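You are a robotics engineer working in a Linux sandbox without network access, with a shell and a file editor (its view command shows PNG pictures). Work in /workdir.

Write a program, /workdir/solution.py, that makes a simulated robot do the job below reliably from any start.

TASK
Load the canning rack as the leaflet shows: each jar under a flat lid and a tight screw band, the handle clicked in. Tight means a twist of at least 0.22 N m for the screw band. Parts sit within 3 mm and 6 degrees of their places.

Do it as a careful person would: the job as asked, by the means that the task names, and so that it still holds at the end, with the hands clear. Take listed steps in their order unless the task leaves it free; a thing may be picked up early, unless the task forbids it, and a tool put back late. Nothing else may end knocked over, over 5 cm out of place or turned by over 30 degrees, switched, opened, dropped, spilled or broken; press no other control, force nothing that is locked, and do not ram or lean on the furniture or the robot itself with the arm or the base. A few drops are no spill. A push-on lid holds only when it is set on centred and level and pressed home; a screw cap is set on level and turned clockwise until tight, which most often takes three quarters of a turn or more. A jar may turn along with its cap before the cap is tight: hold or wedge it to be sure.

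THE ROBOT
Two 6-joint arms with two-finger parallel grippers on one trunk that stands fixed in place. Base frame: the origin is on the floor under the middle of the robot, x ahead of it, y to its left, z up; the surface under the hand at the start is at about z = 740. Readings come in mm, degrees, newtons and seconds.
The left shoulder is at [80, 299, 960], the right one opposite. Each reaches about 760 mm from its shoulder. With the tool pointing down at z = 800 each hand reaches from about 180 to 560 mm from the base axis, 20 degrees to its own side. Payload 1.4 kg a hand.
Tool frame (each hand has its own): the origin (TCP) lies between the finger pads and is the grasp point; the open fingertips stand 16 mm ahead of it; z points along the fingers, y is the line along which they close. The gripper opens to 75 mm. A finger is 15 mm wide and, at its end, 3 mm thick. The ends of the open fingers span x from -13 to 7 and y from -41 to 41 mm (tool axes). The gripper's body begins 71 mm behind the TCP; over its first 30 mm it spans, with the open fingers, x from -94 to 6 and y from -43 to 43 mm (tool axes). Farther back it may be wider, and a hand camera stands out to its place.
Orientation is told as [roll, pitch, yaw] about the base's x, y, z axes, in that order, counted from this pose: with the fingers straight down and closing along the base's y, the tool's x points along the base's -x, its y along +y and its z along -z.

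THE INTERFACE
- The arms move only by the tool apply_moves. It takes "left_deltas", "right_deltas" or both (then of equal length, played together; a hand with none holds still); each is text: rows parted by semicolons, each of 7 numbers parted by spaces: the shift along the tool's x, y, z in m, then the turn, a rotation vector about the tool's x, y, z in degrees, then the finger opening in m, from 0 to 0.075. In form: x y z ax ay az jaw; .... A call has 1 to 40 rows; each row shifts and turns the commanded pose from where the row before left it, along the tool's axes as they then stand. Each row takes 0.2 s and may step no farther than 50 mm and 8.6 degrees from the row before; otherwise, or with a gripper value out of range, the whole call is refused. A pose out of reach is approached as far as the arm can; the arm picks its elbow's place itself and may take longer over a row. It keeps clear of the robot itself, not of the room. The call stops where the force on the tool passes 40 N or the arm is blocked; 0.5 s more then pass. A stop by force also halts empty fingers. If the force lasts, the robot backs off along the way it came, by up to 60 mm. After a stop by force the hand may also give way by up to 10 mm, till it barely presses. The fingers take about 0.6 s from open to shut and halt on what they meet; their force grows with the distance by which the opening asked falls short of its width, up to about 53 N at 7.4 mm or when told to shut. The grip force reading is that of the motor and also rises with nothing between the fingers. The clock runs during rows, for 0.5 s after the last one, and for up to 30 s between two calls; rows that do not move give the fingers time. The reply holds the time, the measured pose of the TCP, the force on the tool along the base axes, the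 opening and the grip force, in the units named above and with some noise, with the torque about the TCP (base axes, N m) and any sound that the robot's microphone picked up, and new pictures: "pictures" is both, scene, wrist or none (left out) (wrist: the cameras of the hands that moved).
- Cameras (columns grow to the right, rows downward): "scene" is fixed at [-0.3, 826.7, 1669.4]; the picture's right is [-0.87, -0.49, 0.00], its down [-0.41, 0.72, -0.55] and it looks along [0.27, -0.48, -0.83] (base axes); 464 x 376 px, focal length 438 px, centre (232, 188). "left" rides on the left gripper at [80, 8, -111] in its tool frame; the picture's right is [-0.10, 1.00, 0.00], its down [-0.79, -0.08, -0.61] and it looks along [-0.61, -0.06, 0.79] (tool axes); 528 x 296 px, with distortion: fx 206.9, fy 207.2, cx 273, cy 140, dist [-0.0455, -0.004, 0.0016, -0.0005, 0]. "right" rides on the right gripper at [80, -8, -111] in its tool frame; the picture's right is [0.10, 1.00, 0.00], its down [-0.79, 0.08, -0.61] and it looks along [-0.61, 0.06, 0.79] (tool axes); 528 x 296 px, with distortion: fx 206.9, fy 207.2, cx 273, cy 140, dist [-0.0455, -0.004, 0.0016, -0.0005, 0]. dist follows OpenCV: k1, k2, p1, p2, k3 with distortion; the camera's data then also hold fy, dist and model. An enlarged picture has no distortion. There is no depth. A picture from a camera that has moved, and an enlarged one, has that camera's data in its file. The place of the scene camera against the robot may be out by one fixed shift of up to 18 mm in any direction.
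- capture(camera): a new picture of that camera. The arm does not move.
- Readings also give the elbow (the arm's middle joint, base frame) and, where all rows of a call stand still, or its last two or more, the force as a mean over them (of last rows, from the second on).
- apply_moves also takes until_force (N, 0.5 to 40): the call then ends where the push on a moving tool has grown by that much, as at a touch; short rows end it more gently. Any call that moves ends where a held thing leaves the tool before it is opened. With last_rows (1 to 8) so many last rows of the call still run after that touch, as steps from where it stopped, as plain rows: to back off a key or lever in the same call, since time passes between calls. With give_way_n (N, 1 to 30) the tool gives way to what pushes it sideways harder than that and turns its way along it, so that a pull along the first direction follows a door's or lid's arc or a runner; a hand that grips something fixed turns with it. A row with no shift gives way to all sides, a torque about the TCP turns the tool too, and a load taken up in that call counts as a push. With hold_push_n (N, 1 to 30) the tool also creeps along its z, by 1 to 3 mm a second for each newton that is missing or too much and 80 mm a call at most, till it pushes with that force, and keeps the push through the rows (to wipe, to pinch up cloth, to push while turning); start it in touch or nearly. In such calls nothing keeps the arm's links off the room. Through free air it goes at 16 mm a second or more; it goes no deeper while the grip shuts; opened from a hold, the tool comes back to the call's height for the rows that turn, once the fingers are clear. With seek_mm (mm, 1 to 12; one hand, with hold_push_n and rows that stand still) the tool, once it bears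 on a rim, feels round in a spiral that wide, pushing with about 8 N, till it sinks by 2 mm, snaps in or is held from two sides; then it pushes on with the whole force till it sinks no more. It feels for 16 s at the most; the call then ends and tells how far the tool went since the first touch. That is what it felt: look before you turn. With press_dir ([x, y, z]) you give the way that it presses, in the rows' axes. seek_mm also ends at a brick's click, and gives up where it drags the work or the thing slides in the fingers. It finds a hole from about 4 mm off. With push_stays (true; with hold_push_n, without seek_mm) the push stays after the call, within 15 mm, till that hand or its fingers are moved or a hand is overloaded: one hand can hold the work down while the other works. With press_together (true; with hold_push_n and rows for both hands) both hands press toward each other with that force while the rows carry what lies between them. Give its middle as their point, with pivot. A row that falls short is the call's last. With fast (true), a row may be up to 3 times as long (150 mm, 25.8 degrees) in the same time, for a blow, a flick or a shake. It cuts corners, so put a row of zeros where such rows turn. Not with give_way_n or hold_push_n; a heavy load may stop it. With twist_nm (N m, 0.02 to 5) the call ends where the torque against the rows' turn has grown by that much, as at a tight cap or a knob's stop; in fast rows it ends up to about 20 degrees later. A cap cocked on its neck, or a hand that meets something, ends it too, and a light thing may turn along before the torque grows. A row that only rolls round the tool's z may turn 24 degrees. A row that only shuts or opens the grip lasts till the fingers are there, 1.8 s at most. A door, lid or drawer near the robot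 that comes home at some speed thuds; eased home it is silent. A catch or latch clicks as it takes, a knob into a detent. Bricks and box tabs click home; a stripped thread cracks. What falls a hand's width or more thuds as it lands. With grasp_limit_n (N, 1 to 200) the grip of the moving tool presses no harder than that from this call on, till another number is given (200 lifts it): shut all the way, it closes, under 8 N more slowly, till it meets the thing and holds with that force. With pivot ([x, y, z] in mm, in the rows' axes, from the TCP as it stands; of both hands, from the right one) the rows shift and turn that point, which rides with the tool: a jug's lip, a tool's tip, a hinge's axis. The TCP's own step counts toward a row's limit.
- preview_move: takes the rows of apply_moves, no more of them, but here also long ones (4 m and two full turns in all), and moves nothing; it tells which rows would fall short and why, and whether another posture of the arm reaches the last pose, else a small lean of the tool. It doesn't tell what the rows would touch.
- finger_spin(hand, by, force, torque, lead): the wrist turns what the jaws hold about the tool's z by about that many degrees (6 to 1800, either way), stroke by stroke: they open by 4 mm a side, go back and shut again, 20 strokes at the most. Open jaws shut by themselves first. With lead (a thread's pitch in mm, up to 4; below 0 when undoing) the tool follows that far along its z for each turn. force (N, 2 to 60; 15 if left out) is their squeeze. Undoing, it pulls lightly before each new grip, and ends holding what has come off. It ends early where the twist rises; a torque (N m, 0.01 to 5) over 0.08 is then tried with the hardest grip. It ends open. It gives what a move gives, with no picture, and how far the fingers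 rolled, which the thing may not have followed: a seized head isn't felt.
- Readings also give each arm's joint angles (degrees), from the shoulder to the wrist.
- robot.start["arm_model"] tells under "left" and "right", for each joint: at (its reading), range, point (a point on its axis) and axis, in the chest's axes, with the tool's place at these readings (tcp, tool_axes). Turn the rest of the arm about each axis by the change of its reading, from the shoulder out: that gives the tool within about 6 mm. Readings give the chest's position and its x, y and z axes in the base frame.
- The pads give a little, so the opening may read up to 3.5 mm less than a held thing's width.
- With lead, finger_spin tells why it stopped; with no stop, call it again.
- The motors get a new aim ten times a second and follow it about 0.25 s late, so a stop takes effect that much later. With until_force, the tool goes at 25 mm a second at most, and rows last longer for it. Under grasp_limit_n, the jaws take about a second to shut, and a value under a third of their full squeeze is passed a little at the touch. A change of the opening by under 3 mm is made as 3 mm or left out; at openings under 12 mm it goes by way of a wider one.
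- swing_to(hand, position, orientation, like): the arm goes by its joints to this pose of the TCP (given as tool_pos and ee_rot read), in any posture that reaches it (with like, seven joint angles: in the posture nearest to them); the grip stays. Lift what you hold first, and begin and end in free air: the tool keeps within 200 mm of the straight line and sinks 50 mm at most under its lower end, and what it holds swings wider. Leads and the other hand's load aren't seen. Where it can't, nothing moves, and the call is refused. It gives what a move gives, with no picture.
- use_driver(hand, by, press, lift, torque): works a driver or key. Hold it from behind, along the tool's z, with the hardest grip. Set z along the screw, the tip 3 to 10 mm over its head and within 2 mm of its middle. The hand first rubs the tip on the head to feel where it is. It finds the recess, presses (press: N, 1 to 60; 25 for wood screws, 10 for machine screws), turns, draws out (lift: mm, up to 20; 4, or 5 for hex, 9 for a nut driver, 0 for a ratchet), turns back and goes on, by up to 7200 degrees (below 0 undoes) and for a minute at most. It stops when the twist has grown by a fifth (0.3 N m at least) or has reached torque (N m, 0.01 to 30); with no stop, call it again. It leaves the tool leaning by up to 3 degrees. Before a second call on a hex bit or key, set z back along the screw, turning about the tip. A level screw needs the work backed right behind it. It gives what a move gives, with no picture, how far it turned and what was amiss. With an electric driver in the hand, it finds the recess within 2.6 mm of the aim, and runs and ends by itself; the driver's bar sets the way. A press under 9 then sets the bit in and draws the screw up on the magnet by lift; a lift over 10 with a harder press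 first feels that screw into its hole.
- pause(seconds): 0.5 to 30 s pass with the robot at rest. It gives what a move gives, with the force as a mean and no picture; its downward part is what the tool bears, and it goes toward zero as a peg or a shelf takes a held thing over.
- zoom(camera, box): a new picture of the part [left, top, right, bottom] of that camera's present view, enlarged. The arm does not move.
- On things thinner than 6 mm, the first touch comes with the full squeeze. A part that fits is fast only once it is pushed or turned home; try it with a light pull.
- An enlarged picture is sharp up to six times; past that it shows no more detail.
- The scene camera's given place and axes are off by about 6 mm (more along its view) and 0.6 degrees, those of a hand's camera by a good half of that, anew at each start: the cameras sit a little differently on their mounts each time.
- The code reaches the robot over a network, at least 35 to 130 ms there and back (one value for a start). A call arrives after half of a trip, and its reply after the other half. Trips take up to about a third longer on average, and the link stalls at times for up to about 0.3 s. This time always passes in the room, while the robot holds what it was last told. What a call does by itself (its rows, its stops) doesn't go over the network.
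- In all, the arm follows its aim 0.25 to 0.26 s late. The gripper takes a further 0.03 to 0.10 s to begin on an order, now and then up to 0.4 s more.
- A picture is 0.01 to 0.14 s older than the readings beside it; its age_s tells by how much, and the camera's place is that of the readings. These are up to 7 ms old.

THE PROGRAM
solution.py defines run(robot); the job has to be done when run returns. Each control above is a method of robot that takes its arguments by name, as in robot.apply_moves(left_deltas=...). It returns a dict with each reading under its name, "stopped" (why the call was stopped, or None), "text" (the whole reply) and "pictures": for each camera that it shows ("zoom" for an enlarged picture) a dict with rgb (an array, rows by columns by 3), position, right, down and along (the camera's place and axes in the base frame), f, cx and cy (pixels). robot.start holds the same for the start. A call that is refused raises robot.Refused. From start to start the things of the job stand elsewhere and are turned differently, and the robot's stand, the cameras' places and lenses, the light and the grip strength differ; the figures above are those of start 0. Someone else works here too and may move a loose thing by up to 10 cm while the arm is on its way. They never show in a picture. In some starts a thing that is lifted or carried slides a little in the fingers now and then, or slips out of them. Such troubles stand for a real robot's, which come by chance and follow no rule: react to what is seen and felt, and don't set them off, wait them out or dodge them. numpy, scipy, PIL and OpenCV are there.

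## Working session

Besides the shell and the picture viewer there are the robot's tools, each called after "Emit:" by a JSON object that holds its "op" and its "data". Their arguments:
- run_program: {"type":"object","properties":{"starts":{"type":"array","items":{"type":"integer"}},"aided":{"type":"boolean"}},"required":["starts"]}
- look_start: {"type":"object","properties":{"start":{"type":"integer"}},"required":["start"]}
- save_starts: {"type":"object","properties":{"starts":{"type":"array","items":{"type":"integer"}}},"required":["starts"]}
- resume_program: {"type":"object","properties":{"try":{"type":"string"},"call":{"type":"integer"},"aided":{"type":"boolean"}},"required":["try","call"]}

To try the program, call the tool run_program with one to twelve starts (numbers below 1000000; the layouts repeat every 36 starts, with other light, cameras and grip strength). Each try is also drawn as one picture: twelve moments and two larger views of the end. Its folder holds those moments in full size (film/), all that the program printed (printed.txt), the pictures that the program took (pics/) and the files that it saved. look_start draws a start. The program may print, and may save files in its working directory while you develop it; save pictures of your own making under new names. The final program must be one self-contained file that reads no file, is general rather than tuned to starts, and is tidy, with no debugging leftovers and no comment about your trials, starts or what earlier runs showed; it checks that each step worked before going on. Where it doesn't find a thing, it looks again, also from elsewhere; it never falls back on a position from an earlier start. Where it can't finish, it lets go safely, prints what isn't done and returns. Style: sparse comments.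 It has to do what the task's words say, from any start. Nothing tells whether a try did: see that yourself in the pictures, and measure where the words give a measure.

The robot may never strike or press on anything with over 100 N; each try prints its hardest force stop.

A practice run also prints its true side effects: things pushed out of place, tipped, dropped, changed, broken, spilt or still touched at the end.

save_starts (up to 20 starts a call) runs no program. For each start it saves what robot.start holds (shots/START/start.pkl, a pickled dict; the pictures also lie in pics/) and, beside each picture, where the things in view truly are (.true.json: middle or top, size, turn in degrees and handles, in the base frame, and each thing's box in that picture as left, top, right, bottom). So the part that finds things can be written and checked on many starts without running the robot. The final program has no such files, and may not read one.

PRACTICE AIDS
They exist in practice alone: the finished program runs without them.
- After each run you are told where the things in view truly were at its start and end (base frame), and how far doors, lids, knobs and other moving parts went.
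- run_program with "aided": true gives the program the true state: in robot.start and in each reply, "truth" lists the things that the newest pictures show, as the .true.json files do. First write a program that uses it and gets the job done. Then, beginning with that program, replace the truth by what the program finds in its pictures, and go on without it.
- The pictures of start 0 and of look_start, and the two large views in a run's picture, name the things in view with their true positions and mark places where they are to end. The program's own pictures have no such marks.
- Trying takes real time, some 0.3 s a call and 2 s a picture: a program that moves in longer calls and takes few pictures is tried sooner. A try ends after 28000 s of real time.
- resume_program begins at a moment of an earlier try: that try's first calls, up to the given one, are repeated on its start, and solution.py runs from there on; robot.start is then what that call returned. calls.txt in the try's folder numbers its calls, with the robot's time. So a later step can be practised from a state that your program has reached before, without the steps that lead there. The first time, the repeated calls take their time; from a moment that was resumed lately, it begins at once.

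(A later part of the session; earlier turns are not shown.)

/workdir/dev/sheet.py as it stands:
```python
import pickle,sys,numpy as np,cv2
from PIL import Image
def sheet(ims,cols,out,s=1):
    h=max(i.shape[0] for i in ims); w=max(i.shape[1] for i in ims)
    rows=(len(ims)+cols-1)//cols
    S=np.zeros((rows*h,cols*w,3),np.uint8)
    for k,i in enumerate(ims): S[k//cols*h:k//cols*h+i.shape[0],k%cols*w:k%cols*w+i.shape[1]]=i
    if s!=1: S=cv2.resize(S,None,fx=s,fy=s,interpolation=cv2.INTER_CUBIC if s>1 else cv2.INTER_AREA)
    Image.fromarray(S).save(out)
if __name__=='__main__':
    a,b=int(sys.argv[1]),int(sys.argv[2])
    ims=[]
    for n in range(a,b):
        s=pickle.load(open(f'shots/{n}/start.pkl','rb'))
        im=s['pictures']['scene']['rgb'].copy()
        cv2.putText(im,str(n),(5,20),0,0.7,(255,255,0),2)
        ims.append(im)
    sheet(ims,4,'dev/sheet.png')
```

```bash
cd /workdir/dev; cat m_job.py m_dev.py t4.py mk.sh
```

```text
# ---------------------------------------------------------------- knowing the table

RADIUS = {"jar": 28.0, "lid": 24.5, "band": 27.5, "handle": 14.0, "lying": 46.0, "post": 12.0}
HEIGHT = {"jar": 74.0, "lid": 5.0, "band": 14.0, "handle": 160.0}
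LEVEL = {"jar": BOARD + 74, "lid": BOARD + 22, "band": BOARD + 10}
GRIP_DEPTH = {"jar": 30.0, "lid": 3.5, "band": 9.0, "handle": 27.0}
GRIP_WIDTH = {"jar": (51, 58), "lid": (44.5, 50), "band": (50.5, 56.5), "handle": (22, 30)}
SOCKET_TOP, RING_TOP, JAR_TOP, LID_TOP, BAND_TOP = PLATE + np.array([25, 31, 74, 76.4, 79.3])
EMPTY, JAR, LID, BAND, TIGHT = range(5)
TWIST = 0.45
TILTS = (-10, -5, 0, 5, 10, 15, 20, 25, 30, 34, 38, 41, 44, 46)
# Hand, distance and bearing from the arm's base, height, tilt, turn of the hand
JAR_VIEWS = [("left", 290, 25, 990, 0, 0), ("left", 430, 20, 990, 12, 0), ("left", 420, 48, 990, 15, 0),
             ("left", 270, 58, 990, 0, 0), ("left", 380, 72, 990, 10, 0), ("left", 480, 35, 980, 25, 0),
             ("left", 220, 35, 990, -8, 0), ("left", 400, 5, 1000, 15, 30)]
LID_VIEWS = [("left", 330, -40, 960, 0, 0), ("left", 450, -42, 940, 12, 0), ("left", 400, -60, 950, 8, 0),
             ("left", 470, -26, 940, 18, 0), ("left", 250, -55, 960, -5, 0), ("left", 520, -45, 920, 22, 0)]
RIGHT_VIEWS = [("right", 330, 25, 960, 0, 0), ("right", 450, 15, 940, 15, 0), ("right", 450, 35, 940, 15, 0),
               ("right", 430, 52, 940, 20, 0), ("right", 400, 50, 960, 0, 70), ("right", 400, 50, 960, 10, -30)]
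FAR_VIEWS = [("right", 530, 15, 900, 22, 0), ("right", 530, 33, 900, 22, 0), ("right", 400, 5, 930, 5, 0)]
PARKED = {"left": ("left", 260, 45, 1010, 0, 0), "right": ("right", 250, -30, 1010, 0, 0)}


@dataclass(eq=False)
class Thing:
    kind: str
    place: np.ndarray
    merit: float = 1.0
    heading: float = 0.0
    lean: float = 0.0


def grip_point(kind, tilt):
    """Where the middle of a thing's top lies in the tool's axes when it is held well."""
    down = np.array([np.sin(np.radians(tilt)), 0, np.cos(np.radians(tilt))])
    return np.array([np.clip(tilt / 20, -0.5, 1) * 3.5 - 0.5, 0, 15.5]) - GRIP_DEPTH[kind] * down


def solid(kind):
    if kind == "handle":
        return np.concatenate([circle(14), circle(14, -37)] + [circle(4, z, 90) for z in np.linspace(-60, -HEIGHT[kind], 6)])
    return np.r_[circle(RADIUS[kind]), circle(RADIUS[kind], -HEIGHT[kind])]


class Table:
    """What stands where, and how the arms get about without touching it."""

    def __init__(self, robot):
        self.left, self.right = Arm(robot, "left"), Arm(robot, "right")
        self.rack, self.plate = None, PLATE
        self.things, self.spots = [], []
        self.stage = [EMPTY] * 6
        self.working = self.right

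    def ring(self, k, z):
        return at_height(self.rack, z + self.plate - PLATE) + polar(RING_RADIUS, self.rack[2] + 60 * k)

    def socket(self):
        return at_height(self.rack, SOCKET_TOP + self.plate - PLATE)

    def loose(self, kind):
        return [t for t in self.things if t.kind == kind]

    def obstacles(self, skip=None):
        rows = [(*t.place[:2], RADIUS[t.kind], t.place[2] + 28 * (t.kind == "lying")) for t in self.things]
        rows += [(*self.ring(k, 0)[:2], 29, JAR_TOP + 5) for k in range(6) if self.stage[k] > EMPTY]
        rows = [r for r in rows if skip is None or flat(r[:2] - skip[:2]) > 15]
        return np.array(rows + [(0, 0, 0, 0) if self.rack is None else (*self.rack[:2], 125, RING_TOP)])

    def gap(self, arm, poses, obstacles, opening, carried=True):
        """The least distance between the hand, in any of these poses, and what stands about."""
        fingers, body = arm.shape(opening)
        local = np.r_[body, arm.held if carried else arm.held[:0], fingers]
        points = np.array([p + local @ axes.T for p, axes in poses])
        apart = np.maximum(flat(points[..., None, :2] - obstacles[:, :2]) - obstacles[:, 2], points[..., None, 2] - obstacles[:, 3])
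        return min(apart.min(), points[:, :-len(fingers), 2].min() - BOARD)

    def travel(self, arm, p, axes, wait=4):
        """Moves through free air, as low and direct as what stands about allows."""
        if self.working is not arm:
            self.park(self.working)
            self.working = arm
        start, end, obstacles = arm.pose(), (arm.drawn_in(p, axes), axes), self.obstacles()
        wanted = min(20, self.gap(arm, [start], obstacles, arm.jaw), self.gap(arm, [end], obstacles, arm.jaw)) - 1
        local = np.concatenate([*arm.shape(arm.jaw), arm.held])
        over_jars = JAR_TOP + 15 - min((local @ a.T)[:, 2].min() for _, a in (start, end))
        ways = [(0, 999), (35, 999), (70, 999), (35, 340), (110, 999), (110, 340), (170, 340)]
        paths = []
        for lift, lane in [(-999, 999)] * bool(flat(end[0] - start[0]) < 50) + ways:
            z = min(over_jars + lift, 1030)
            raised = [(arm.drawn_in(at_height(q, max(q[2], z)), a, lane), a) for q, a in (start, end)]
            corners = [start] + [c for c, e in zip(raised, (start, end)) if np.linalg.norm(c[0] - e[0]) > 8] + [end]
            path = [pose for a, b in zip(corners, corners[1:]) for pose in arm.line(a, b, 40)]
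            fine = [pose for a, b in zip(corners, corners[1:]) for pose in arm.line(a, b, 10)]
            paths.append((self.gap(arm, fine, obstacles, arm.jaw) - 50 * (not all(arm.reaches(*q, 0) for q in path)), path))
            if paths[-1][0] >= wanted:
                break
        gap, path = max(paths, key=lambda option: option[0])
        self.log("travel", len(paths), gap, wanted)  #D
        arm.follow(path, wait)

    def go(self, viewpoint, wait=5):
        hand, distance, turn, z, tilt, yaw = viewpoint
        arm = getattr(self, hand)
        self.travel(arm, at_height(arm.base, z) + polar(distance, turn), tool(turn + yaw, tilt), wait)
        return arm

    def park(self, arm):
        self.working = arm
        self.go(PARKED[arm.hand], 0)

    def standing(self):
        """The jars on the board and in the rack, which hide what is behind them."""
        tops = [t.place for t in self.loose("jar")] + [self.ring(k, JAR_TOP + 3) for k in range(6) if self.stage[k] > EMPTY]
        return [top + solid("jar") for top in tops]

    def allowed(self, p):
        """On the table and within reach, but neither on the rack nor on the leaflet behind it."""
        dx, dy = p[:2] - self.rack[:2]
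        near = min(self.left.distance(p), self.right.distance(p)) < 730
        return near and p[0] > 170 and np.hypot(dx, dy) > 130 and not (dx > 130 and -130 < dy < 170)

    def note(self, kind, merit, place, heading=0.0):
        same = [t for t in self.loose(kind) if flat(t.place - place) < 1.4 * RADIUS[kind] + 5]
        if all(merit > t.merit for t in same):
            self.things = [t for t in self.things if t not in same] + [Thing(kind, place, merit, heading)]

    def scan(self, view, kinds):
        for kind in kinds:
            if kind == "handle":
                found = find_knob(view, self.allowed)
            elif kind == "lying":
                found = find_lying(view.without(*self.standing()), self.allowed)
            else:
                found = find_round(view, kind, LEVEL[kind], self.allowed)
            for fit in found:
                self.note(kind, *fit)
        self.log("scan", [(t.kind, t.place, t.merit) for t in self.things if t.kind in kinds])  #D

    def search(self, viewpoints, kinds, enough, enlarged=False):
        for viewpoint in viewpoints:
            if enough():
                break
            arm = self.go(viewpoint)
            for box in ([70, 0, 290, 135], [240, 0, 460, 135], [170, 90, 380, 215]) if enlarged else (None,):
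                self.scan(arm.blinded(View(arm.picture(box), *arm.camera())), kinds)

    def forget(self, *kinds):
        self.things = [t for t in self.things if t.kind not in kinds]

    def aim_at(self, arm, target, yaw, tilt, distance, lowest):
        """Brings the camera to where the target shows in the free half of its picture."""
        for extra in range(0, 30, 3):
            axes = tool(arm.heading(target) + yaw, tilt + extra)
            p = target - axes @ (arm.mount + distance * np.array([-0.3, 0, 0.954]))
            p[2] = max(p[2], lowest)
            if arm.reaches(p, axes):
                break
        self.travel(arm, p, axes, 6)

    def rack_view(self, arm, radius=135):
        return arm.look(at_height(self.rack, PLATE) + circle(radius))

    def calibrate_left(self):
        arm, sightings, fingers = self.left, [], False
        for distance, turn, tilt in ((300, -8, 0), (400, -8, 10), (300, 20, 0), (300, -35, 0), (230, -8, 0), (450, -8, 20)):
            self.go(("left", distance, turn, 1000, tilt, 0), 6)
            fingers = fingers or arm.find_fingers()
            view = arm.look()
            found = match_rack(view, arm.base + polar(distance + 90, turn), 260, np.arange(0, 60, 3))
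            if found and fingers:
                sightings.append(arm.sighting(view, *found))
                self.rack, _ = arm.calibrate(sightings, found[0], False)
                break
        else:
            raise Failed("the rack is not to be seen")
        plans = [(70, 0, 300), (35, 15, 260), (0, 25, 240), (-70, 0, 300), (0, 0, 230), (-40, 10, 280), (0, -8, 300), (50, 5, 320)]
        for count, (yaw, tilt, distance) in enumerate(plans):
            if count >= 5 and len(sightings) >= 6:
                break
            self.aim_at(arm, at_height(self.rack, PLATE), yaw, tilt, distance, 885 if abs(yaw) < 30 else 935)
            view = self.rack_view(arm, 160 if count == 0 else 135)
            found = match_rack(view, self.rack, 190, self.rack[2] + np.array([-6, -3, 0, 3, 6]))
            if found:
                sightings.append(arm.sighting(view, *found))
                self.rack, misfit = arm.calibrate(sightings, self.rack, False)
                self.log("cal", len(found[1]), self.rack, misfit)  #D
        if len(sightings) < 4:
            raise Failed("the rack shows too seldom to measure the arm by it")

    def calibrate_right(self):
        arm, sightings, views, fingers = self.right, [], [], False
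        for viewpoint in RIGHT_VIEWS:
            self.go(viewpoint, 6)
            fingers = fingers or arm.find_fingers()
            views.append((arm.look(), arm.state()))
            view = self.rack_view(arm, 145 if sightings else 175)
            found = match_rack(view, self.rack, 210, self.rack[2] + np.array([-6, -3, 0, 3, 6]))
            if found:
                sightings.append(arm.sighting(view, *found))
                _, misfit = arm.calibrate(sightings, self.rack, True)
                self.log("cal right", len(found[1]), misfit)  #D
        for view, state in views[:4]:
            self.scan(view.placed(*arm.camera(state)), ("lid", "band"))

    def track(self, view, within=14, turn=3.0, least=4):
        rack, plate, count = track_rack(view.without(*self.standing()), self.rack, within, turn)
        self.log("track", count, rack - self.rack, plate)  #D
        if count >= least:
            self.rack, self.plate = rack, plate
        return count >= least

    def find_rack(self):
        """Looks for the rack again, where it was and round about."""
        for yaw, tilt, distance in ((0, 0, 300), (40, 5, 300), (-40, 5, 300), (0, 15, 330)):
            self.aim_at(self.left, at_height(self.rack, PLATE), yaw, tilt, distance, 900 if len(self.left.held) == 0 else 950)
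            if self.track(self.rack_view(self.left, 150), 20, 6.0, 6) or self.track(self.left.look(), 120, 28.0, 7):
                return
        raise Failed("the rack is not to be seen")

    def stance(self, arm, kind, place, tilts, lift=25.0, opening=75.0, across=None, top=None):
        """Cost, yaw and tilt of the best way for the hand to be round a thing at this place."""
        obstacles, best = self.obstacles(place), None
        for tilt in tilts:
            for turn in (0, 15, -15, 30, -30, 45, -45, 60, -60, 75, -75, 90, -90):
                yaw = arm.heading(place) + turn
                axes = tool(yaw, tilt)
                cost = abs(tilt - 10) + 0.15 * abs(turn) + (0 if across is None else 150 * abs(axes[:, 1] @ across))
                p = place - axes @ (grip_point(kind, tilt) if top is None else top)
                if (best is None or cost < best[0]) and arm.reaches(p, axes) and arm.reaches(p + lift * UP, axes, 0):
                    gap = self.gap(arm, [(p, axes), (p + 15 * UP, axes)], obstacles, opening, False)
                    cost += 4 * max(0, 10 - gap)
                    if gap > 0 and (best is None or cost < best[0]):
                        best = cost, yaw, tilt
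        return best

    def free_spots(self, near, needed=42):
        """Level places where things have stood, and between them, with the roomiest and nearest first."""
        known = [s for s in self.spots if flat(s - near) < 330]
        places = [at_height((a + b) / 2, BOARD) for a, b in itertools.combinations_with_replacement(known, 2)]
        obstacles = self.obstacles()
        room = [(flat(p[:2] - obstacles[:, :2]) - obstacles[:, 2]).min() for p in places]
        order = np.argsort([self.left.distance(p) - 6 * min(r, needed + 13) for p, r in zip(places, room)])
        return [places[i] for i in order if room[i] > needed]




import pickle, time, traceback
class Logged:
    def __init__(self, robot):
        self._r = robot; self.start = robot.start; self.Refused = robot.Refused; self._n = 0; self.note = None; self.clock = 0; self.truth = []
        self._f = open('log.pkl', 'wb'); self._put('start', {}, robot.start)
    def _put(self, name, kw, r):
        d = dict(r); d['wall'] = time.time(); d['cpu'] = time.process_time(); d['note'] = self.note; self.note = None; d['pictures'] = {c: {k: v for k, v in p.items() if k != 'rgb'} for c, p in (r.get('pictures') or {}).items()}
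        self.clock = r.get('clock', self.clock)
        if r.get('pictures'): self.truth = r.get('truth') or []
        pickle.dump((self._n, name, kw, d), self._f); self._f.flush()
    def __getattr__(self, name):
        fn = getattr(self._r, name)
        def call(**kw):
            self._n += 1
            try: r = fn(**kw)
            except self.Refused as e:
                LOG.write(f"{self._n} !! refused {name} {e}\n"); self._put(name, kw, dict(text=str(e))); raise
            self._put(name, kw, r)
            extra = [l for l in r.get('text', '').splitlines() if not l.startswith(('left_', 'right_', 'clock', 'chest', 'left joints', 'right joints'))]
            if name not in ('zoom', 'capture', 'preview_move') and (r.get('stopped') or extra): LOG.write(f"{self._n} !! {name} {r.get('stopped')} {extra}\n")
            return r
        return call
LOG = open('notes.txt', 'w', buffering=1); STATES = open('states.pkl', 'wb')
def fmt(v):
    if isinstance(v, (float, np.floating)): return f'{v:.2f}'
    if isinstance(v, np.ndarray): return '[' + ' '.join(f'{x:.{2 if np.abs(v).max() < 1.5 else 1}f}' for x in v.ravel()) + ']'
    if isinstance(v, (list, tuple)): return '(' + ' '.join(map(fmt, v)) + ')'
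    return str(v)
def _log(self, *a):
    r = self.left.robot; LOG.write(f'{r._n} {r.clock:.0f}s ' + ' '.join(map(fmt, a)) + '\n')
def _true(self, name, near):
    c = [t for t in self.left.robot.truth if name in t['name']]
    if not c: return None
    t = min(c, key=lambda t: flat(np.array(t['centre']) - near)); return [int(v) for v in t['centre'] + [t['yaw'], t['tilt']]]
def _peek(self, near):
    if not AIDED: return ''
    self.left.picture([200, 20, 340, 160]); j, b, r = _true(self, 'jelly', near), _true(self, 'band', near), _true(self, 'rack', near)
    return 'jar', j, 'band', b, 'rel', j and b and wrap(b[3] - j[3]), 'rack', r
def _save(self):
    strip = lambda a: {k: v for k, v in a.__dict__.items() if k not in ("robot", "lens", "reply")}
    d = {k: v for k, v in self.__dict__.items() if k not in ('left', 'right', 'working', 'things', 'hold')}
    pickle.dump((self.left.robot._n, dict(job=d, things=[t.__dict__ for t in self.things], working=self.working.hand, left=strip(self.left), right=strip(self.right))), STATES); STATES.flush()
def _load(self, st):
    self.__dict__.update(st['job']); self.things = [Thing(**t) for t in st['things']]; self.working = getattr(self, st['working'])
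    self.left.__dict__.update(st['left']); self.right.__dict__.update(st['right'])
Table.log, Table.peek, Table.true, Table.save, Table.restore = _log, _peek, _true, _save, _load
_look = Arm.look
def _look_logged(self, *c):
    self.robot.note = dict(camera=self.camera(), pose=self.pose(), width=self.width); return _look(self, *c)
Arm.look = _look_logged
AIDED = False
def begin(robot):
    global AIDED
    AIDED = 'truth' in robot.start
    if len(robot.start.get('pictures') or {}) < 3:
        robot.start = dict(robot.start, pictures={h: robot.capture(camera=h)['pictures'][h] for h in ('left', 'right')})
    return Job(Logged(robot))
def guarded(job, f, *a):
    job.save(); job.log('==', f.__name__, *[x for x in a if isinstance(x, (int, str))])
    try: f(*a); return True
    except Exception as e:
        job.log('EXC', traceback.format_exc() if not isinstance(e, Failed) else e); print(f.__name__, a, repr(e)); return False
def handle(job):
    arm = job.left
    job.fetch('handle', job.socket() + 170 * UP); hold = job.hold
    yaw = job.yaw_for(job.socket() + 170 * UP); axes = tool(yaw, hold.tilt); tip = hold.foot()
    job.log('tilt', hold.tilt, hold.top, hold.axis)
    job.travel(arm, job.socket() + 70 * UP - polar(max(0, 3 * hold.tilt - 40), yaw) - axes @ tip, axes)
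    job.track(job.rack_view(arm)); socket = job.socket()
    c, share = measure_socket(arm.look(socket + circle(20)), socket); job.log('socket', c - socket, share)
    if share > 0.6: socket = c
    job.travel(arm, socket + 30 * UP - axes @ tip, axes)
    view = arm.look(socket + circle(16), arm.point(tip) + circle(16, 100))
    c, share = measure_socket(view, socket); job.log('socket', c - socket, share)
    if share > 0.6: socket = c
    c, share = measure_rod(view, arm.point(tip), axes @ hold.axis); job.log('rod', c - arm.point(tip), share)
    if share > 0.6 and view.free(view.project(c - 6 * UP)): tip = (c - arm.pose()[0]) @ arm.pose()[1]
    arm.look(arm.point(hold.top) + circle(25), arm.point(hold.top) + circle(25, -120))
    z = 0
    for i, d in enumerate([np.zeros(3)] * 2 + [polar(0.8, a) for a in range(0, 360, 60)] + [polar(1.6, a) for a in range(0, 360, 36)]):
        off = arm.land(socket + d + z * UP, tip, axes, 5.0, 0.35, 2.5) + d + z * UP
        job.log('land', d, off, arm.reply['left_force'])
        if i < 2: arm.look(socket + circle(16), socket + circle(16, 40))
        start = arm.q.copy()
        arm.send([start + arm.sag(start, -7 * UP) + [0, 1, 0, a, b, 0] for a, b in ((1.5, 0), (0, 1.5), (-1.5, 0), (0, -1.5), (0, 0))], 0)
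        now = arm.point(tip) - socket; job.log('   wiggle', now, arm.reply['left_force'])
        if now[2] < min(z, off[2]) - 2.5 or now[2] < -7: break
        z = off[2] if i == 0 else z
    else:
        raise Failed('no hole')
    for f in (8, 14, 20, 26, 31):
        p = arm.point(tip)
        arm.follow([(p - dz * UP - axes @ tip, axes) for dz in (2, 4)], 2, -f * UP)
        job.log('push', f, arm.point(tip) - socket, arm.reply['left_force'], arm.clicks, lean_of(arm.pose()[1] @ hold.axis))
        if arm.clicks: break
    arm.move(arm.pose()[0], wait=1); job.log('eased', arm.point(tip) - socket)
    top = arm.point(hold.top); job.release(arm); arm.rise(55, wait=4)
    job.locate(arm, 'handle', top, 10, 10.0); job.track(job.rack_view(arm))
def run(robot):
    job = begin(robot)
    if not guarded(job, job.prepare): return
    job.log('things',[(t.kind,t.place,t.merit) for t in job.things])
    job.spots = [t.place for t in job.loose('lid')]
    k = job.rings()[int(robot.start['left_tool_pos'][0] * 10) % 6]
    guarded(job, job.load_jar, k) and guarded(job, job.load_lid, k) and guarded(job, job.load_band, k)
    if job.hold or job.left.width < 74: job.release(job.left); job.left.rise(50)
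    guarded(job, handle, job)
    job.save(); job.log('end')
#!/bin/bash
cd /workdir/dev; cat m_geo.py m_vis.py m_arm.py m_job.py m_work.py m_dev.py "$@" > /workdir/solution.py; python3 -m pyflakes ../solution.py 2>/dev/null || python3 -m py_compile ../solution.py
```

```bash
cd /workdir/dev; cat m_work.py
```

```text
# ---------------------------------------------------------------- taking and putting down

@dataclass
class Hold:
    """A thing in the hand: the middle of its top and its axis in the tool's axes, and where it came from."""
    kind: str
    tilt: float
    top: np.ndarray
    axis: np.ndarray
    origin: np.ndarray
    failures: int = 0

    def foot(self):
        return self.top - HEIGHT[self.kind] * self.axis


class Handling(Table):
    """Finds loose things, takes them and moves them about on the boards."""

    def __init__(self, robot):
        super().__init__(robot)
        self.hold = None

    def locate(self, arm, kind, guess, within=16, depth=6.0, on_jar=False):
        """Top and axis of a thing that should be near the guess."""
        reach = RADIUS[kind] + within + 4
        view = arm.look(guess + circle(reach, 4), guess + circle(reach, -40 if kind == "handle" else -10))
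        if kind == "handle":
            merit, centre = measure_knob(view, guess, within, depth)
            self.log("locate", kind, centre, merit)  #D
            return (centre, UP) if merit > 0.45 else None
        centre, axes, share = measure(view, kind, guess, within, depth)
        coloured = coloured_like(view, kind, centre, axes, on_jar)
        self.log("locate", kind, centre, share, lean_of(axes[:, 2]), coloured)  #D
        return (centre, axes[:, 2]) if share > (0.5 if coloured else 0.85) else None

    def holding(self, arm, kind):
        low, high = GRIP_WIDTH[kind]
        return low < arm.width < high

    def release(self, arm, opening=75.0):
        arm.grip(opening)
        arm.load, arm.held, self.hold = 0.0, arm.held[:0], None

    def close_on(self, arm, thing, kind, tilt, top, axis):
        """Shuts the fingers on a thing whose top and axis are given."""
        arm.grip(0.0)
        self.log("width", arm.width)  #D
        if not self.holding(arm, kind):
            raise Failed(f"the fingers missed the {kind}")
        self.things.remove(thing)
        p, axes = arm.pose()
        top, axis = (top - p) @ axes * [1, 0, 1], axis @ axes * [1, 0, 1]
        self.hold = Hold(kind, tilt, top, axis / np.linalg.norm(axis), thing.place)
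        arm.load = {"jar": 2.5, "handle": 0.7}.get(kind, 0.0)
        arm.held = top + solid(kind) @ levelling(self.hold.axis)
        arm.rise(45 if kind == "handle" else 32, 10.0)

    def pick(self, arm, thing, tilts):
        """Looks at a thing from close by, takes it and lifts it a little; tells whether it was there."""
        kind, axis = thing.kind, UP
        above = GRIP_DEPTH[kind] + (35 if kind == "lid" else 28)
        arm.jaw = 75.0
        for _ in range(3):
            plan = self.stance(arm, kind, thing.place, tilts, across=axis * [1, 1, 0] if thing.lean > 5 else None)
            if plan is None:
                return False
            axes, top = tool(*plan[1:]), grip_point(kind, plan[2])
            self.travel(arm, thing.place + above * UP - axes @ top, axes)
            found = self.locate(arm, kind, thing.place, 16, 1.5 if kind == "handle" else 6.0)
            if found is None:
                self.things.remove(thing)
                self.look_about(arm, thing)
                return False
            same = flat(found[0] - thing.place) < 10 and (thing.lean > 5 or lean_of(found[1]) < 5)
            thing.place, axis, thing.lean, thing.merit = *found, lean_of(found[1]), max(thing.merit, 0.9)
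            if same:
                break
        self.log("pick", kind, thing.place, plan)  #D
        place = thing.place + GRIP_DEPTH[kind] * (UP - axis)
        arm.settle(place + (GRIP_DEPTH[kind] + 7) * UP, top, axes, 2.5, 6.0, 20.0)
        arm.settle(place, top, axes, 1.5, {"lid": 1.4, "band": 2.0}.get(kind, 4.0))
        self.log("at", arm.point(top) - place)  #D
        self.close_on(arm, thing, kind, plan[2], thing.place, axis)
        if kind == "lid" and thing.place[2] > BOARD + 14:
            self.things.append(Thing("post", thing.place - 3 * UP))
        if kind != "handle" and thing.place[2] > BOARD + HEIGHT[kind] - 4 and thing.lean < 3:
            self.spots.append(thing.place)
        return True

    def look_about(self, arm, missing):
        """Searches from higher up where a thing has gone."""
        self.aim_at(arm, missing.place, 0, 0, 260, 960)
        self.scan(arm.look(), (missing.kind,))
        for thing in self.loose(missing.kind):
            if flat(thing.place - missing.place) < 12:
                thing.merit = min(thing.merit, missing.merit) - 0.2
        self.things = [t for t in self.things if t.merit > 0.1]

    def check_hold(self, arm, view):
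        """Measures anew how the thing sits in the fingers."""
        hold, (p, axes) = self.hold, arm.pose()
        if not self.holding(arm, hold.kind):
            raise Failed(f"the {hold.kind} has slipped out")
        centre, own, share = measure(view, hold.kind, p + axes @ hold.top, 10, 4.0, levelling(axes @ hold.axis).T)
        self.log("hold", hold.top, (centre - p) @ axes, share, rotvec(own))  #D
        if share > 0.55:
            hold.top, hold.axis = (centre - p) @ axes, own[:, 2] @ axes

    def put_down(self, arm, places):
        """Stands the held thing with its top at the first of these places that suits."""
        hold = self.hold
        for place in places:
            plan = self.stance(arm, hold.kind, place, [hold.tilt], top=hold.top)
            if plan:
                axes = tool(*plan[1:])
                self.travel(arm, place + 35 * UP - axes @ hold.top, axes, 1)
                arm.settle(place + 8 * UP, hold.top, axes, 1.0 if hold.kind == "lid" else 4.0, 5.0)
                arm.move(place - (1 if hold.kind == "lid" else 6) * UP - axes @ hold.top, axes, 4.0, 1)
                self.log("put down", hold.kind, place, arm.point(hold.top) - place)  #D
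                self.things = [t for t in self.things if t.kind != "post" or flat(t.place - place) > 10]
                self.things.append(Thing(hold.kind, at_height(arm.point(hold.top), place[2]), 2.0))
                self.release(arm)
                arm.rise(GRIP_DEPTH[hold.kind] + 25)
                return
        raise Failed(f"no room to put the {hold.kind} down")

    def resting_places(self, kind, near):
        if kind == "lid":
            return sorted((t.place + 3 * UP for t in self.loose("post")), key=self.left.distance)
        return [spot + HEIGHT[kind] * UP for spot in self.free_spots(near)]

    def find(self, kind):
        """The loose things of a kind; the table is searched if none is known."""
        views = {"jar": JAR_VIEWS, "handle": JAR_VIEWS, "lid": LID_VIEWS, "band": LID_VIEWS[:4] + FAR_VIEWS}[kind]
        kinds = ("jar", "lying") if kind == "jar" else (kind,)

        def any_of(least):
            return lambda: any(t.merit > least for k in kinds for t in self.loose(k))

        self.search(views, kinds, any_of(0.45))
        self.search(views, kinds, any_of(0), True)
        self.search(LID_VIEWS[:4] + JAR_VIEWS[:4], kinds, any_of(0))
        if not any_of(0)():
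            raise Failed(f"no {kind} is to be seen")
        return [t for k in kinds for t in self.loose(k)]

    def fetch(self, kind, target):
        """Takes a thing of a kind in a way that suits the target; brings it nearer first if need be."""
        left = self.left
        if self.hold:
            return
        tilts = [t for t in TILTS if self.stance(left, kind, target, [t], 30, 64)]
        for _ in range(8):
            things = self.find(kind)
            sure = [t for t in things if t.merit > 0.45] or things
            upright = sorted((t for t in sure if t.kind == kind), key=lambda t: 20 * t.lean - left.distance(t.place))
            arm, thing = left, next((t for t in upright if t.lean < 5 and self.stance(left, kind, t.place, tilts)), None)
            options = [] if thing else [(plan[0], t, a) for t in upright for a in (left, self.right)
                                        for plan in [self.stance(a, kind, t.place, TILTS)] if plan]
            if not upright:
                self.stand_up(max(sure, key=lambda t: t.merit))
            elif not thing and not options:
                self.draw_nearer(upright[-1])
            else:
                if options:
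                    _, thing, arm = min(options, key=lambda option: option[0])
                if not self.pick(arm, thing, TILTS if options else tilts):
                    continue
                if arm is left and thing.lean < 5 and self.hold.tilt in tilts:
                    return
                places = self.resting_places(kind, thing.place)
                self.put_down(arm, itertools.chain((p for p in places if self.stance(left, kind, p, tilts)), places))
        raise Failed(f"no {kind} could be brought within reach")

    def draw_nearer(self, thing):
        """Drags a band that no hand can grip toward the nearer arm, with the shut fingertips inside it."""
        arm = min(self.left, self.right, key=lambda a: a.distance(thing.place))
        heading, tips = arm.heading(thing.place), np.array([0, 0, 15.5])
        self.aim_at(arm, thing.place, 0, 20, 230, 860)
        found = self.locate(arm, thing.kind, thing.place, 20)
        self.things.remove(thing)
        if found is None:
            return
        start = found[0] - polar(8, heading) - 6 * UP
        poses = (tool(heading, tilt) @ rz(roll) for tilt in range(40, 66, 3) for roll in (0, 70, -70))
        axes = next((a for a in poses if arm.reaches(start - a @ tips, a) and arm.reaches(start + 30 * UP - a @ tips, a, 0)
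                     and self.gap(arm, [(start - a @ tips, a)], self.obstacles(), 0.0) > 3), None)
        if thing.kind != "band" or axes is None:
            raise Failed(f"a {thing.kind} is out of reach")
        arm.jaw = 0.0
        self.travel(arm, start + 30 * UP - axes @ tips, axes)
        arm.settle(start + 12 * UP, tips, axes, 2.0, 4.0)
        arm.settle(start, tips, axes, 3.0, 2.0)
        arm.move(start - polar(55, heading) - axes @ tips, axes, 8.0, 1, -2 * UP)
        arm.move(arm.pose()[0] + polar(6, heading) + 40 * UP, axes, 10.0, 0)
        arm.jaw = 75.0
        self.things.append(Thing("band", found[0] - polar(45, heading)))

    def lying_grips(self, arm, middle, mouth, lenient=True):
        """Ways to take a jar on its side, the easiest first: cost, the tool's pose, and its tilt once the jar stands."""
        obstacles, grips = self.obstacles(middle), []
        skews = [(0, 0)] + [(s, r) for s in (0, 12, -12, 22, -22) for r in (0, 10, -10) if s or r] * lenient
        for (skew, roll), back, tilt, along in itertools.product(skews, (0, 1), range(-40, 51, 5), (6, -12)[:1 + lenient]):
            axes = rot(polar(roll, mouth)) @ tool(mouth + 180 * back + skew, tilt)
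            p = middle + polar(along, mouth) - axes @ [-3, 0, 2]
            if arm.reaches(p, axes) and arm.reaches(p + 20 * UP, axes, 0):
                gap = self.gap(arm, [(p, axes), (p + 25 * UP, axes)], obstacles, 75.0, False)
                upright = tilt - 90 if back else tilt + 90
                stands = -45 <= upright <= 55 and not roll and along > 0
                if gap > 0:
                    cost = abs(skew) + abs(roll) - 0.5 * along + 0.2 * abs(tilt - 15) + 2 * max(0, 8 - gap) - 40 * stands
                    grips.append((cost, p, axes, upright if stands else None))
        return sorted(grips, key=lambda grip: grip[0])

    def stand_up(self, thing):
        """Stands a lying jar on the board, or first lays it where the hand can do that."""
        arm = self.left
        arm.jaw = 75.0
        for _ in range(2):
            self.aim_at(arm, thing.place, 0, 0, 200, 880)
            view = arm.look(thing.place + circle(75, 30), thing.place + circle(75, -28))
            merit, middle, mouth = measure_lying(view, thing.place, 21)
            self.log("lying", merit, middle, mouth)  #D
            if merit < 0.4:
                self.things.remove(thing)
                return self.look_about(arm, thing)
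            moved, thing.place, thing.heading = flat(middle - thing.place), middle, mouth
            if moved < 15:
                break
        grips = self.lying_grips(arm, middle, mouth)
        if not grips:
            raise Failed("the lying jar is out of reach")
        _, p, axes, upright = grips[0]
        self.log("lying grip", grips[0][0], rotvec(axes @ DOWN), upright)  #D
        self.travel(arm, p + 65 * UP, axes, 1)
        arm.settle(p + 38 * UP, np.zeros(3), axes, 2.0, 6.0, 20.0)
        arm.settle(p, np.zeros(3), axes, 2.0, 3.0)
        self.close_on(arm, thing, "jar", upright, middle + polar(37, mouth), polar(1, mouth))
        hold = self.hold
        if upright is not None:
            return self.put_down(arm, self.resting_places("jar", middle))
        options, centre = [], hold.top - 37 * hold.axis
        level = rz(-bearing(axes[:, 1]) + 90) @ levelling(np.cross(axes[:, 1], polar(1, bearing(axes[:, 1]) + 90))) @ axes
        for spot, turn in itertools.product(self.free_spots(middle, 55)[:8], range(-90, 91, 15)):
            axes = rz(arm.heading(spot) + turn) @ level
            p, mouth = spot + 28 * UP - axes @ centre, bearing(axes @ hold.axis)
            if arm.reaches(p, axes) and self.gap(arm, [(p, axes)], self.obstacles(), 75.0, False) > 3:
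                count = sum(g[3] is not None for d in (-12, 0, 12) for g in self.lying_grips(arm, spot + 28 * UP, mouth + d, False))
                options.append((count, p, axes, mouth))
        count, p, axes, mouth = max(options, key=lambda option: option[0], default=[0] * 4)
        if not count:
            raise Failed("no room to turn the lying jar")
        self.log("lay down", count, p, mouth)  #D
        self.travel(arm, p + 35 * UP, axes, 1)
        arm.move(p + 8 * UP, axes)
        arm.move(p - 5 * UP, axes, 4.0, 1)
        arm.move(arm.pose()[0], wait=1)
        self.things.append(Thing("lying", at_height(arm.point(centre), BOARD + 28), 2.0, mouth))
        self.release(arm)
        arm.rise(60)


# ---------------------------------------------------------------- the job

class Job(Handling):
    def __init__(self, robot):
        super().__init__(robot)
        self.handle_in = False

    def approach(self, target, yaw, ahead, above):
        """Carries the held thing to where the camera sees the target past it."""
        hold = self.hold
        axes = tool(yaw, hold.tilt)
        offset = -axes @ [ahead, 0, above]
        self.travel(self.left, target + at_height(offset, max(offset[2], 0.9 * above)) - axes @ hold.top, axes)
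        return axes

    def yaw_for(self, target):
        hold = self.hold
        plan = self.stance(self.left, hold.kind, target, [hold.tilt], 20, 64, top=hold.top)
        if plan is None:
            hold.failures += 1
            raise Failed(f"the {hold.kind} can't reach its place as it is held")
        return plan[1]

    def load_jar(self, k):
        arm = self.left
        self.fetch("jar", self.ring(k, JAR_TOP))
        hold = self.hold
        for attempt, shift in enumerate(([0, 0], [0, 0], [2.5, 0], [-2.5, 0], [0, 2.5], [0, -2.5])):
            axes = self.approach(self.ring(k, JAR_TOP), self.yaw_for(self.ring(k, JAR_TOP)), 20, 95)
            self.check_hold(arm, arm.look(arm.point(hold.top) + circle(38)))
            if not self.track(self.rack_view(arm).without(arm.point(hold.top) + 1.05 * solid("jar")), least=4 + attempt % 2):
                self.find_rack()
                axes = self.approach(self.ring(k, JAR_TOP), self.yaw_for(self.ring(k, JAR_TOP)), 0, 95)
            foot, ring = hold.foot(), self.ring(k, RING_TOP) + [*shift, 0]
            if any(self.stage):
                arm.settle(ring + 52 * UP, foot, axes, 5.0, 9.0, 20.0)
            arm.settle(ring + 7 * UP, foot, axes, 0.8, 3.5, 15.0)
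            self.log("over ring", arm.point(foot) - ring)  #D
            arm.move(ring - 14 * UP - axes @ foot, axes, 5.0, 2)
            self.log("in ring", arm.point(foot) - ring)  #D
            if arm.point(foot)[2] < ring[2] - 7:
                break
            arm.rise(30)
        else:
            raise Failed("the jar does not go into its ring")
        arm.move(self.ring(k, PLATE - 4) - axes @ foot, axes, 6.0, 2)
        self.log("down", arm.point(foot) - self.ring(k, PLATE))  #D
        self.release(arm)
        self.stage[k] = JAR
        arm.rise(60, wait=3)
        found = self.locate(arm, "jar", self.ring(k, JAR_TOP), 8, 3.0)
        if found is None or flat(found[0] - self.ring(k, 0)) > 8:
            self.review(k)

    def over_jar(self, k, yaw, below):
        """Carries a lid or band over a jar; gives the middle of the jar's top and the hand's axes that hold it level."""
        arm, hold = self.left, self.hold
        for _ in range(2):
            guess = self.ring(k, LID_TOP if below == "lid" else JAR_TOP)
            axes = self.approach(guess, yaw, 28, 42 + HEIGHT[hold.kind])
            view = arm.look(arm.point(hold.top) + circle(34), guess + circle(40), guess + circle(40, -10))
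            self.check_hold(arm, view)
            view = view.without(arm.point(hold.top) + 1.03 * solid(hold.kind))
            centre, own, share = measure(view, below, guess, 12, 3.0)
            self.log("target", below, centre, centre - guess, share, rotvec(own))  #D
            if share > (0.5 if coloured_like(view, below, centre, own) else 0.9):
                if lean_of(axes @ hold.axis) > 15:
                    hold.failures += 1
                    raise Failed(f"the {hold.kind} has turned in the fingers")
                return centre, levelling(axes @ hold.axis) @ axes
            self.find_rack()
        self.review(k)
        raise Failed(f"the {below} in the rack is not to be seen")

    def load_lid(self, k):
        arm = self.left
        self.fetch("lid", self.ring(k, JAR_TOP))
        hold = self.hold
        mouth, axes = self.over_jar(k, self.yaw_for(self.ring(k, LID_TOP)), "jar")
        tips = max(hold.axis @ (hold.top - [x, 0, 15.5]) for x in (-6, 5))
        rest = mouth + max(2.4, tips) * UP
        for _ in range(3):
            off = arm.land(rest, hold.top, axes, 6.0, 0.45, 1.0)
            self.log("lid at", tips, off)  #D
            if flat(off) < 0.9 and off[2] < 3:
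                break
            rest[2] += np.clip(off[2], -3, 3)
        self.release(arm, 60.0)
        self.stage[k] = LID
        arm.jaw = 75.0
        arm.rise(45, 8.0, 3)
        found = self.locate(arm, "lid", mouth + 2.4 * UP, 14, 3.0)
        self.log("lid off", found and (found[0] - mouth, lean_of(found[1])))  #D
        if found is None:
            self.review(k)
        elif lean_of(found[1]) > 3.5:
            self.centre_lid(k, *found)

    def centre_lid(self, k, lid, axis):
        """Squeezes a cocked lid in line with the jar's neck."""
        arm = self.left
        for _ in range(2):
            place = at_height(lid, self.ring(k, JAR_TOP)[2] - 3)
            plan = self.stance(arm, "lid", place, TILTS, across=np.cross(UP, axis) / flat(axis) * 0.5)
            if plan is None:
                return
            axes, top = tool(*plan[1:]), grip_point("lid", plan[2])
            self.travel(arm, place + 25 * UP - axes @ top, axes, 0)
            arm.settle(place, top, axes, 1.5, 2.0)
            arm.grip(0.0, grasp_limit_n=12)
            self.log("squeeze", plan, arm.width)  #D
            arm.grip(75.0, grasp_limit_n=200)
            arm.rise(45, 8.0, 3)
            found = self.locate(arm, "lid", lid, 14, 3.0)
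            if found is None:
                return self.review(k)
            lid, axis = found
            if lean_of(axis) < 3.5:
                return

    def band_pose(self, place, yaw, tilt, roll, top):
        """The tool's pose when it holds a band whose jar leans in its ring, standing on the edge of its foot."""
        lean, a = rot(polar(roll, yaw)), np.radians(abs(roll))
        along = place[2] - self.plate - (29.5 - 28 * np.sin(a)) / np.cos(a)
        axes = lean @ tool(yaw, tilt)
        return at_height(place, self.plate + 29.5) + along * lean[:, 2] - axes @ top, axes

    def stroke_range(self, place, tilt, roll=0.0):
        """The yaws between which the hand can turn a band, with the jar leaning sideways by roll."""
        arm, obstacles, ends = self.left, self.obstacles(place), []
        for way in (1, -1):
            turn = -5
            while turn < 95:
                pose = self.band_pose(place, arm.heading(place) + way * (turn + 5), tilt, roll, grip_point("band", tilt))
                if not arm.reaches(*pose) or self.gap(arm, [pose], obstacles, 66, False) < 6:
                    break
                turn += 5
            ends.append(arm.heading(place) + way * turn)
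        return ends

    def turn_band(self, place, tilt, top, start, end, press):
        """One stroke, after which the hand lets go."""
        arm = self.left
        yaws = np.linspace(start, end, int(abs(end - start) / 7.5) + 2)[1:]
        arm.follow([self.band_pose(place, yaw, tilt, 0, top) for yaw in yaws], 1, -press * UP)
        self.log("stroke", start - end, arm.point(top) - place, self.twist(top))  #D
        arm.move(arm.pose()[0], wait=0)
        self.release(arm, 70.0)

    def twist(self, top):
        """The torque that the hand feels about the band."""
        reply, axes = self.left.reply, self.left.pose()[1]
        return np.array(reply["left_torque"]) - np.cross(axes @ top, reply["left_force"]) / 1000

    def load_band(self, k):
        arm = self.left
        self.fetch("band", self.ring(k, JAR_TOP))
        hold, seat = self.hold, self.ring(k, BAND_TOP)
        start, end = self.stroke_range(seat + 6 * UP, hold.tilt)
        if start - end < 40:
            start = self.yaw_for(seat)
            end = start - 10
        start = min(start, arm.heading(seat) + 50) if start - end > 100 else start
        lid, axes = self.over_jar(k, start, "lid")
        for _ in range(3):
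            off = arm.land(lid + 12 * UP, hold.top, axes, 8.0, 0.45, 3.0)
            self.log("band at", off)  #D
            if flat(off) < 1.2 or off[2] < -1:
                break
        self.stage[k], self.hold = BAND, None
        self.turn_band(lid + 7 * UP, hold.tilt, hold.top, start, end, 6.0)
        self.screw(k, lid + 7 * UP)

    def surround(self, k, place, yaw, tilt):
        """Brings the open fingers round a band on its jar; gives where its top truly is."""
        arm, top, axes = self.left, grip_point("band", tilt), tool(yaw, tilt)
        if np.linalg.norm(arm.point(top) - place) < 12:
            poses = arm.line((arm.point(top), arm.pose()[1]), (place, axes), 30, 8.0)
            arm.follow([(p - a @ top, a) for p, a in poses], 3)
        else:
            arm.jaw = 75.0
            self.travel(arm, place + 35 * UP - axes @ top, axes)
        found = self.locate(arm, "band", place, 10, 6.0, True)
        if found is None:
            arm.rise(35)
            self.review(k)
            raise Failed("the band does not show on its jar")
        return found[0]

    def take_band(self, place, yaw, tilt):
        arm, top = self.left, grip_point("band", tilt)
        if np.linalg.norm(arm.point(top) - place) > 7 or abs(rotvec(arm.pose()[1] @ tool(yaw, tilt).T)).max() > 5:
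            poses = arm.line((arm.point(top), arm.pose()[1]), (place, tool(yaw, tilt)), 12, 8.0)
            arm.follow([(p - a @ top, a) for p, a in poses], 2)
        arm.trim(place, top, 1.3, 2.0, 3)
        self.log("regrip", arm.point(top) - place)  #D
        arm.grip(0.0)
        if not self.holding(arm, "band"):
            raise Failed("the fingers missed the band on its jar")
        p, axes = arm.pose()
        return (place - p) @ axes * [1, 0, 1]

    def screw(self, k, place=None):
        """Turns a band down its thread stroke by stroke, till it is seated and then tight."""
        seat = self.ring(k, BAND_TOP)
        ranges = {tilt: self.stroke_range(seat, tilt) for tilt in TILTS}
        tilt = max(ranges, key=lambda t: ranges[t][0] - ranges[t][1] - 1.5 * abs(t - 5))
        (start, end), place, last = ranges[tilt], seat + 3 * UP if place is None else place, 99
        self.log("strokes", tilt, start - end)  #D
        for _ in range(int(1500 / max(start - end, 90))):
            place = self.surround(k, place, start, tilt)
            height = place[2] - seat[2]
            self.log("band height", height)  #D
            if height < 0.8 or (height < 3 and last - height < (start - end) / 250):
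                if self.tighten(k, place):
                    return
                place = self.surround(k, place, start, tilt)
            top, last = self.take_band(place, start, tilt), height
            place = place - np.clip(height, 0, (start - end) / 80) * UP
            self.turn_band(place, tilt, top, start, end, 12.0)
        raise Failed("the band does not go down its thread")

    def tighten(self, k, place):
        """Wedges the jar by leaning it in its ring, so that it can't turn along, and twists the band."""
        arm = self.left
        plans = [(min(a - b, 80) - 0.5 * abs(tilt - 5), tilt, way, (a + b) / 2 + min(a - b, 80) / 2, (a + b) / 2 - min(a - b, 80) / 2)
                 for tilt in TILTS for way in (1, -1) for a, b in [self.stroke_range(place, tilt, 16 * way)]]
        _, tilt, way, start, end = max(plans)
        self.log("wedge plan", tilt, way, start - end)  #D
        top = self.take_band(place, start, tilt)
        self.log("before", self.peek(place))  #D
        yaw, moment, twist = start - 10, 0.0, 0.0
        arm.follow([self.band_pose(place, start - 10 * t, tilt, 13 * way * t, top) for t in np.linspace(0.2, 1, 5)], 1, -12 * UP)
        while twist < TWIST and yaw > end + 12:
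            axis = arm.pose()[1] @ (UP @ tool(0, tilt))
            roll, moment, yaw = way * np.clip(lean_of(axis) + 1, 14, 19), min(moment + 0.15, 0.75), yaw - 4
            arm.follow([self.band_pose(place, y, tilt, roll, top) for y in (yaw + 2, yaw)], 1, -12 * UP, polar(way * moment, yaw))
            twist = self.twist(top) @ axis
            self.log("wedge", yaw - start, lean_of(axis), twist, self.twist(top), arm.reply["left_force"], self.peek(place))  #D
        arm.follow([self.band_pose(place, yaw - 12 * t * t, tilt, 13 * way * (1 - t), top) for t in np.linspace(0.1, 1, 7)], 1, -5 * UP)
        arm.move(place - tool(yaw - 14, tilt) @ top, tool(yaw - 14, tilt), wait=1)
        self.release(arm, 70.0)
        self.log("after", self.peek(place))  #D
        if twist < TWIST:
            return False
        arm.jaw = 75.0
        arm.rise(40, 12.0, 3)
        found = self.locate(arm, "band", place, 12, 6.0, True)
        self.log("tight", found and (found[0] - self.ring(k, BAND_TOP), lean_of(found[1])))  #D
        if found and lean_of(found[1]) < 4 and found[0][2] < self.ring(k, BAND_TOP)[2] + 3:
            self.stage[k] = TIGHT
        return self.stage[k] == TIGHT

    def review(self, k):
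        """Looks what a ring holds, and takes that as its stage."""
        arm, seen = self.left, EMPTY
        self.find_rack()
        for yaw in (0, 45, -45):
            top = self.ring(k, JAR_TOP)
            self.aim_at(arm, top, yaw, 0, 200, JAR_TOP + (110 if self.hold else 50))
            view = arm.look(top + circle(48, 8), top + circle(48, -10))
            for stage, kind, z in ((BAND, "band", BAND_TOP + 3), (LID, "lid", LID_TOP), (JAR, "jar", JAR_TOP)):
                centre, axes, share = measure(view, kind, self.ring(k, z), 10)
                if share > 0.55 and coloured_like(view, kind, centre, axes, True):
                    seen = max(seen, stage)
            if seen:
                break
        self.log("review", k, self.stage[k], seen)  #D
        if seen != min(self.stage[k], BAND):
            self.stage[k] = seen

    def prepare(self):
        self.left.resync()
        self.right.resync()
        self.calibrate_left()
        self.search(JAR_VIEWS[:4], ("jar", "handle"), lambda: False)
        self.search(JAR_VIEWS[4:], ("jar", "handle"), lambda: self.loose("handle"))
        self.calibrate_right()

    def rings(self):
        return sorted(range(6), key=lambda k: -self.left.distance(self.ring(k, 0)))
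```

```bash
cd /workdir; ls runs | tail -20; grep -v -E "travel|scan|things|cal |width|head pan|stops so far" runs/020_start9/notes.txt | cut -c1-220 | head -70; cat dev/tools.py dev/pl.py
```

```text
016_start6
016_start7
017_start0
017_start10
017_start6
018_start2
018_start6
018_start7
019_start12
019_start13
019_start2
019_start6
019_start7
019_start9
020_start12
020_start13
020_start17
020_start2
020_start6
020_start9
0 0s == prepare
44 64s == load_jar 2
47 74s locate jar [516.7 662.5 825.4] 0.92 0.00 True
49 76s locate jar [518.0 664.0 824.9] 0.93 0.00 True
49 76s pick jar [518.0 664.0 824.9] (20.00 38.44 30)
54 83s at [0.56 0.73 -0.37]
58 90s hold [-11.7 -0.0 -11.3] [-9.6 -0.1 -12.7] 0.68 [0.01 0.57 0.00]
59 90s track 7 [-0.59 0.69 -0.14] 748.00
61 94s over ring [0.6 0.2 8.8]
62 96s in ring [0.7 -0.4 -11.6]
63 98s down [2.5 -0.5 -1.0]
66 101s locate jar [366.7 301.1 819.8] 0.93 0.00 True
66 101s == load_lid 2
68 105s locate lid [387.3 -152.6 771.4] 0.97 2.31 True
70 107s locate lid [387.5 -153.9 772.2] 0.97 0.50 True
70 107s pick lid [387.5 -153.9 772.2] (16.24 -54.13 20)
73 111s at [-1.07 0.26 0.52]
77 118s hold [1.1 0.0 9.7] [-0.4 -0.1 11.2] 1.01 [0.04 -0.46 0.00]
77 118s target jar [368.1 301.2 817.7] [3.8 -0.7 -4.3] 0.92 [0.00 0.00 0.00]
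82 125s lid at 5.84 [-0.21 -0.64 -0.80]
85 128s locate lid [366.9 301.5 822.0] 0.91 0.94 True
85 128s lid off ([-1.1 0.3 4.4] 0.94)
85 128s == load_band 2
87 132s locate band [559.6 -71.9 763.1] 0.98 0.38 True
87 132s pick band [559.6 -71.9 763.1] (28.00 -35.77 38)
90 136s at [0.5 -0.1 1.7]
94 144s hold [1.7 0.0 9.6] [-0.9 0.1 9.6] 1.03 [-0.95 0.02 0.01]
94 144s target lid [367.2 301.6 822.3] [2.9 -0.2 -2.1] 0.90 [-0.53 0.41 0.00]
102 154s band at [0.5 -0.5 3.2]
103 159s stroke 145.00 [0.2 -9.1 6.3] [0.01 0.09 0.07]
105 161s strokes 5 190.00
107 167s locate band [368.1 290.9 832.5] 0.85 12.21 True
107 167s band height 5.16
108 168s regrip [0.76 0.50 1.35]
110 176s stroke 190.00 [-3.6 20.7 3.5] [0.02 -0.35 0.14]
114 185s locate band [364.2 293.0 843.4] 0.42 19.47 True
117 191s track 24 [0.60 -0.58 0.01] 747.06
119 193s review 2 3 3
119 193s EXC the band does not show on its jar
119 193s == handle
121 196s locate handle [580.1 477.0 904.1] 0.00
125 201s locate handle [559.8 460.5 904.2] 0.71
127 203s locate handle [569.7 463.5 909.0] 0.46
129 204s locate handle [569.5 463.5 911.7] 0.69
129 204s pick handle [569.5 463.5 911.7] (15.00 17.79 25)
132 209s at [-1.0 -1.1 -2.4]
134 212s tilt 25 [-11.4 0.0 -10.1] [-0.42 0.00 -0.91]
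136 215s track 13 [-1.11 -0.78 -0.08] 746.02
137 215s socket [1.0 4.9 -0.0] 0.11
139 217s socket [0.21 -0.02 -0.00] 0.32
139 217s rod [-4.9 1.0 -0.0] 0.92
148 227s land [0.00 0.00 0.00] [0.8 0.4 -3.4] (-0.10 1.10 0.20)
150 228s    wiggle [-0.1 0.8 -13.1] (1.00 -1.00 1.10)
151 !! apply_moves None ['heard: snap']
151 230s push 8 [-0.7 0.7 -22.0] (2.60 -1.20 7.00) 0 0.30
152 231s push 14 [2.8 0.3 -20.8] (0.10 -1.00 16.90) 0 0.98
153 233s push 20 [3.1 0.8 -21.9] (-2.60 -0.40 23.60) 0 0.25
154 234s push 26 [1.4 2.3 -24.4] (-2.10 1.10 30.20) 0 0.19
155 235s push 31 [2.8 2.4 -24.0] (-1.70 -0.10 33.70) 0 0.54
156 237s eased [6.3 1.3 -22.4]
159 240s locate handle [439.2 256.7 906.3] 0.67
160 240s track 11 [1.31 0.56 0.12] 746.07
160 240s end
import pickle,glob,json,numpy as np,cv2,sys
from PIL import Image
sys.path.insert(0,'/workdir/dev')
from sheet import sheet
np.set_printoptions(precision=2,suppress=True,linewidth=170)
def rundir(n): return glob.glob('/workdir/runs/'+('%03d_start%d'%n if isinstance(n,tuple) else '%03d_*'%int(n)))[0]
def loadpic(f):
    d=json.load(open(f[:-4]+'.json')); d={k:(np.array(v) if isinstance(v,list) else v) for k,v in d.items()}
    d['rgb']=np.array(Image.open(f).convert('RGB')); d['file']=f; return d
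def loadlog(n,pics=True):
    d=rundir(n); f=open(d+'/log.pkl','rb'); L=[]
    while True:
        try: L.append(pickle.load(f))
        except EOFError: break
    if pics:
        files={c:sorted(glob.glob(d+f'/pics/*_{c}.png'),key=lambda s:int(s.split('/')[-1].split('_')[0])) for c in ['scene','left','right','zoom']}
        for e in L:
            for c,p in e[3]['pictures'].items():
                if files[c]: p['file']=files[c].pop(0)
    return L
def rgb(p):
    if 'rgb' not in p: p['rgb']=np.array(Image.open(p['file']).convert('RGB'))
    return p
def show(ims,cols=2,s=1): sheet(ims,cols,'/workdir/dev/sheet.png',s)
def pose_of(r,h):
    from scipy.spatial.transform import Rotation
    return np.array(r[h+'_tool_pos']),Rotation.from_euler('xyz',r[h+'_ee_rot'],degrees=True).as_matrix()@np.diag([-1.,1,-1])
from tools import *
# pl.py run[:start] cols scale [from to] : wrist/zoom pictures of a log, labelled with call numbers
a=sys.argv[1].split(':'); L=loadlog((int(a[0]),int(a[1])) if len(a)>1 else int(a[0]))
sel=sys.argv[4:]
def want(n):
    if not sel: return True
    for s in sel:
        if '-' in s:
            x,y=s.split('-')
            if int(x)<=n<=int(y): return True
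        elif int(s)==n: return True
ims=[]
for n,name,kw,r in L[1:]:
    for c,p in r['pictures'].items():
        if (c!='scene' or sel) and want(n):
            im=rgb(p)['rgb'].copy(); cv2.putText(im,str(n),(4,16),0,.55,(0,255,255),2); ims.append(im)
show(ims[:30],int(sys.argv[2]),float(sys.argv[3]))
```

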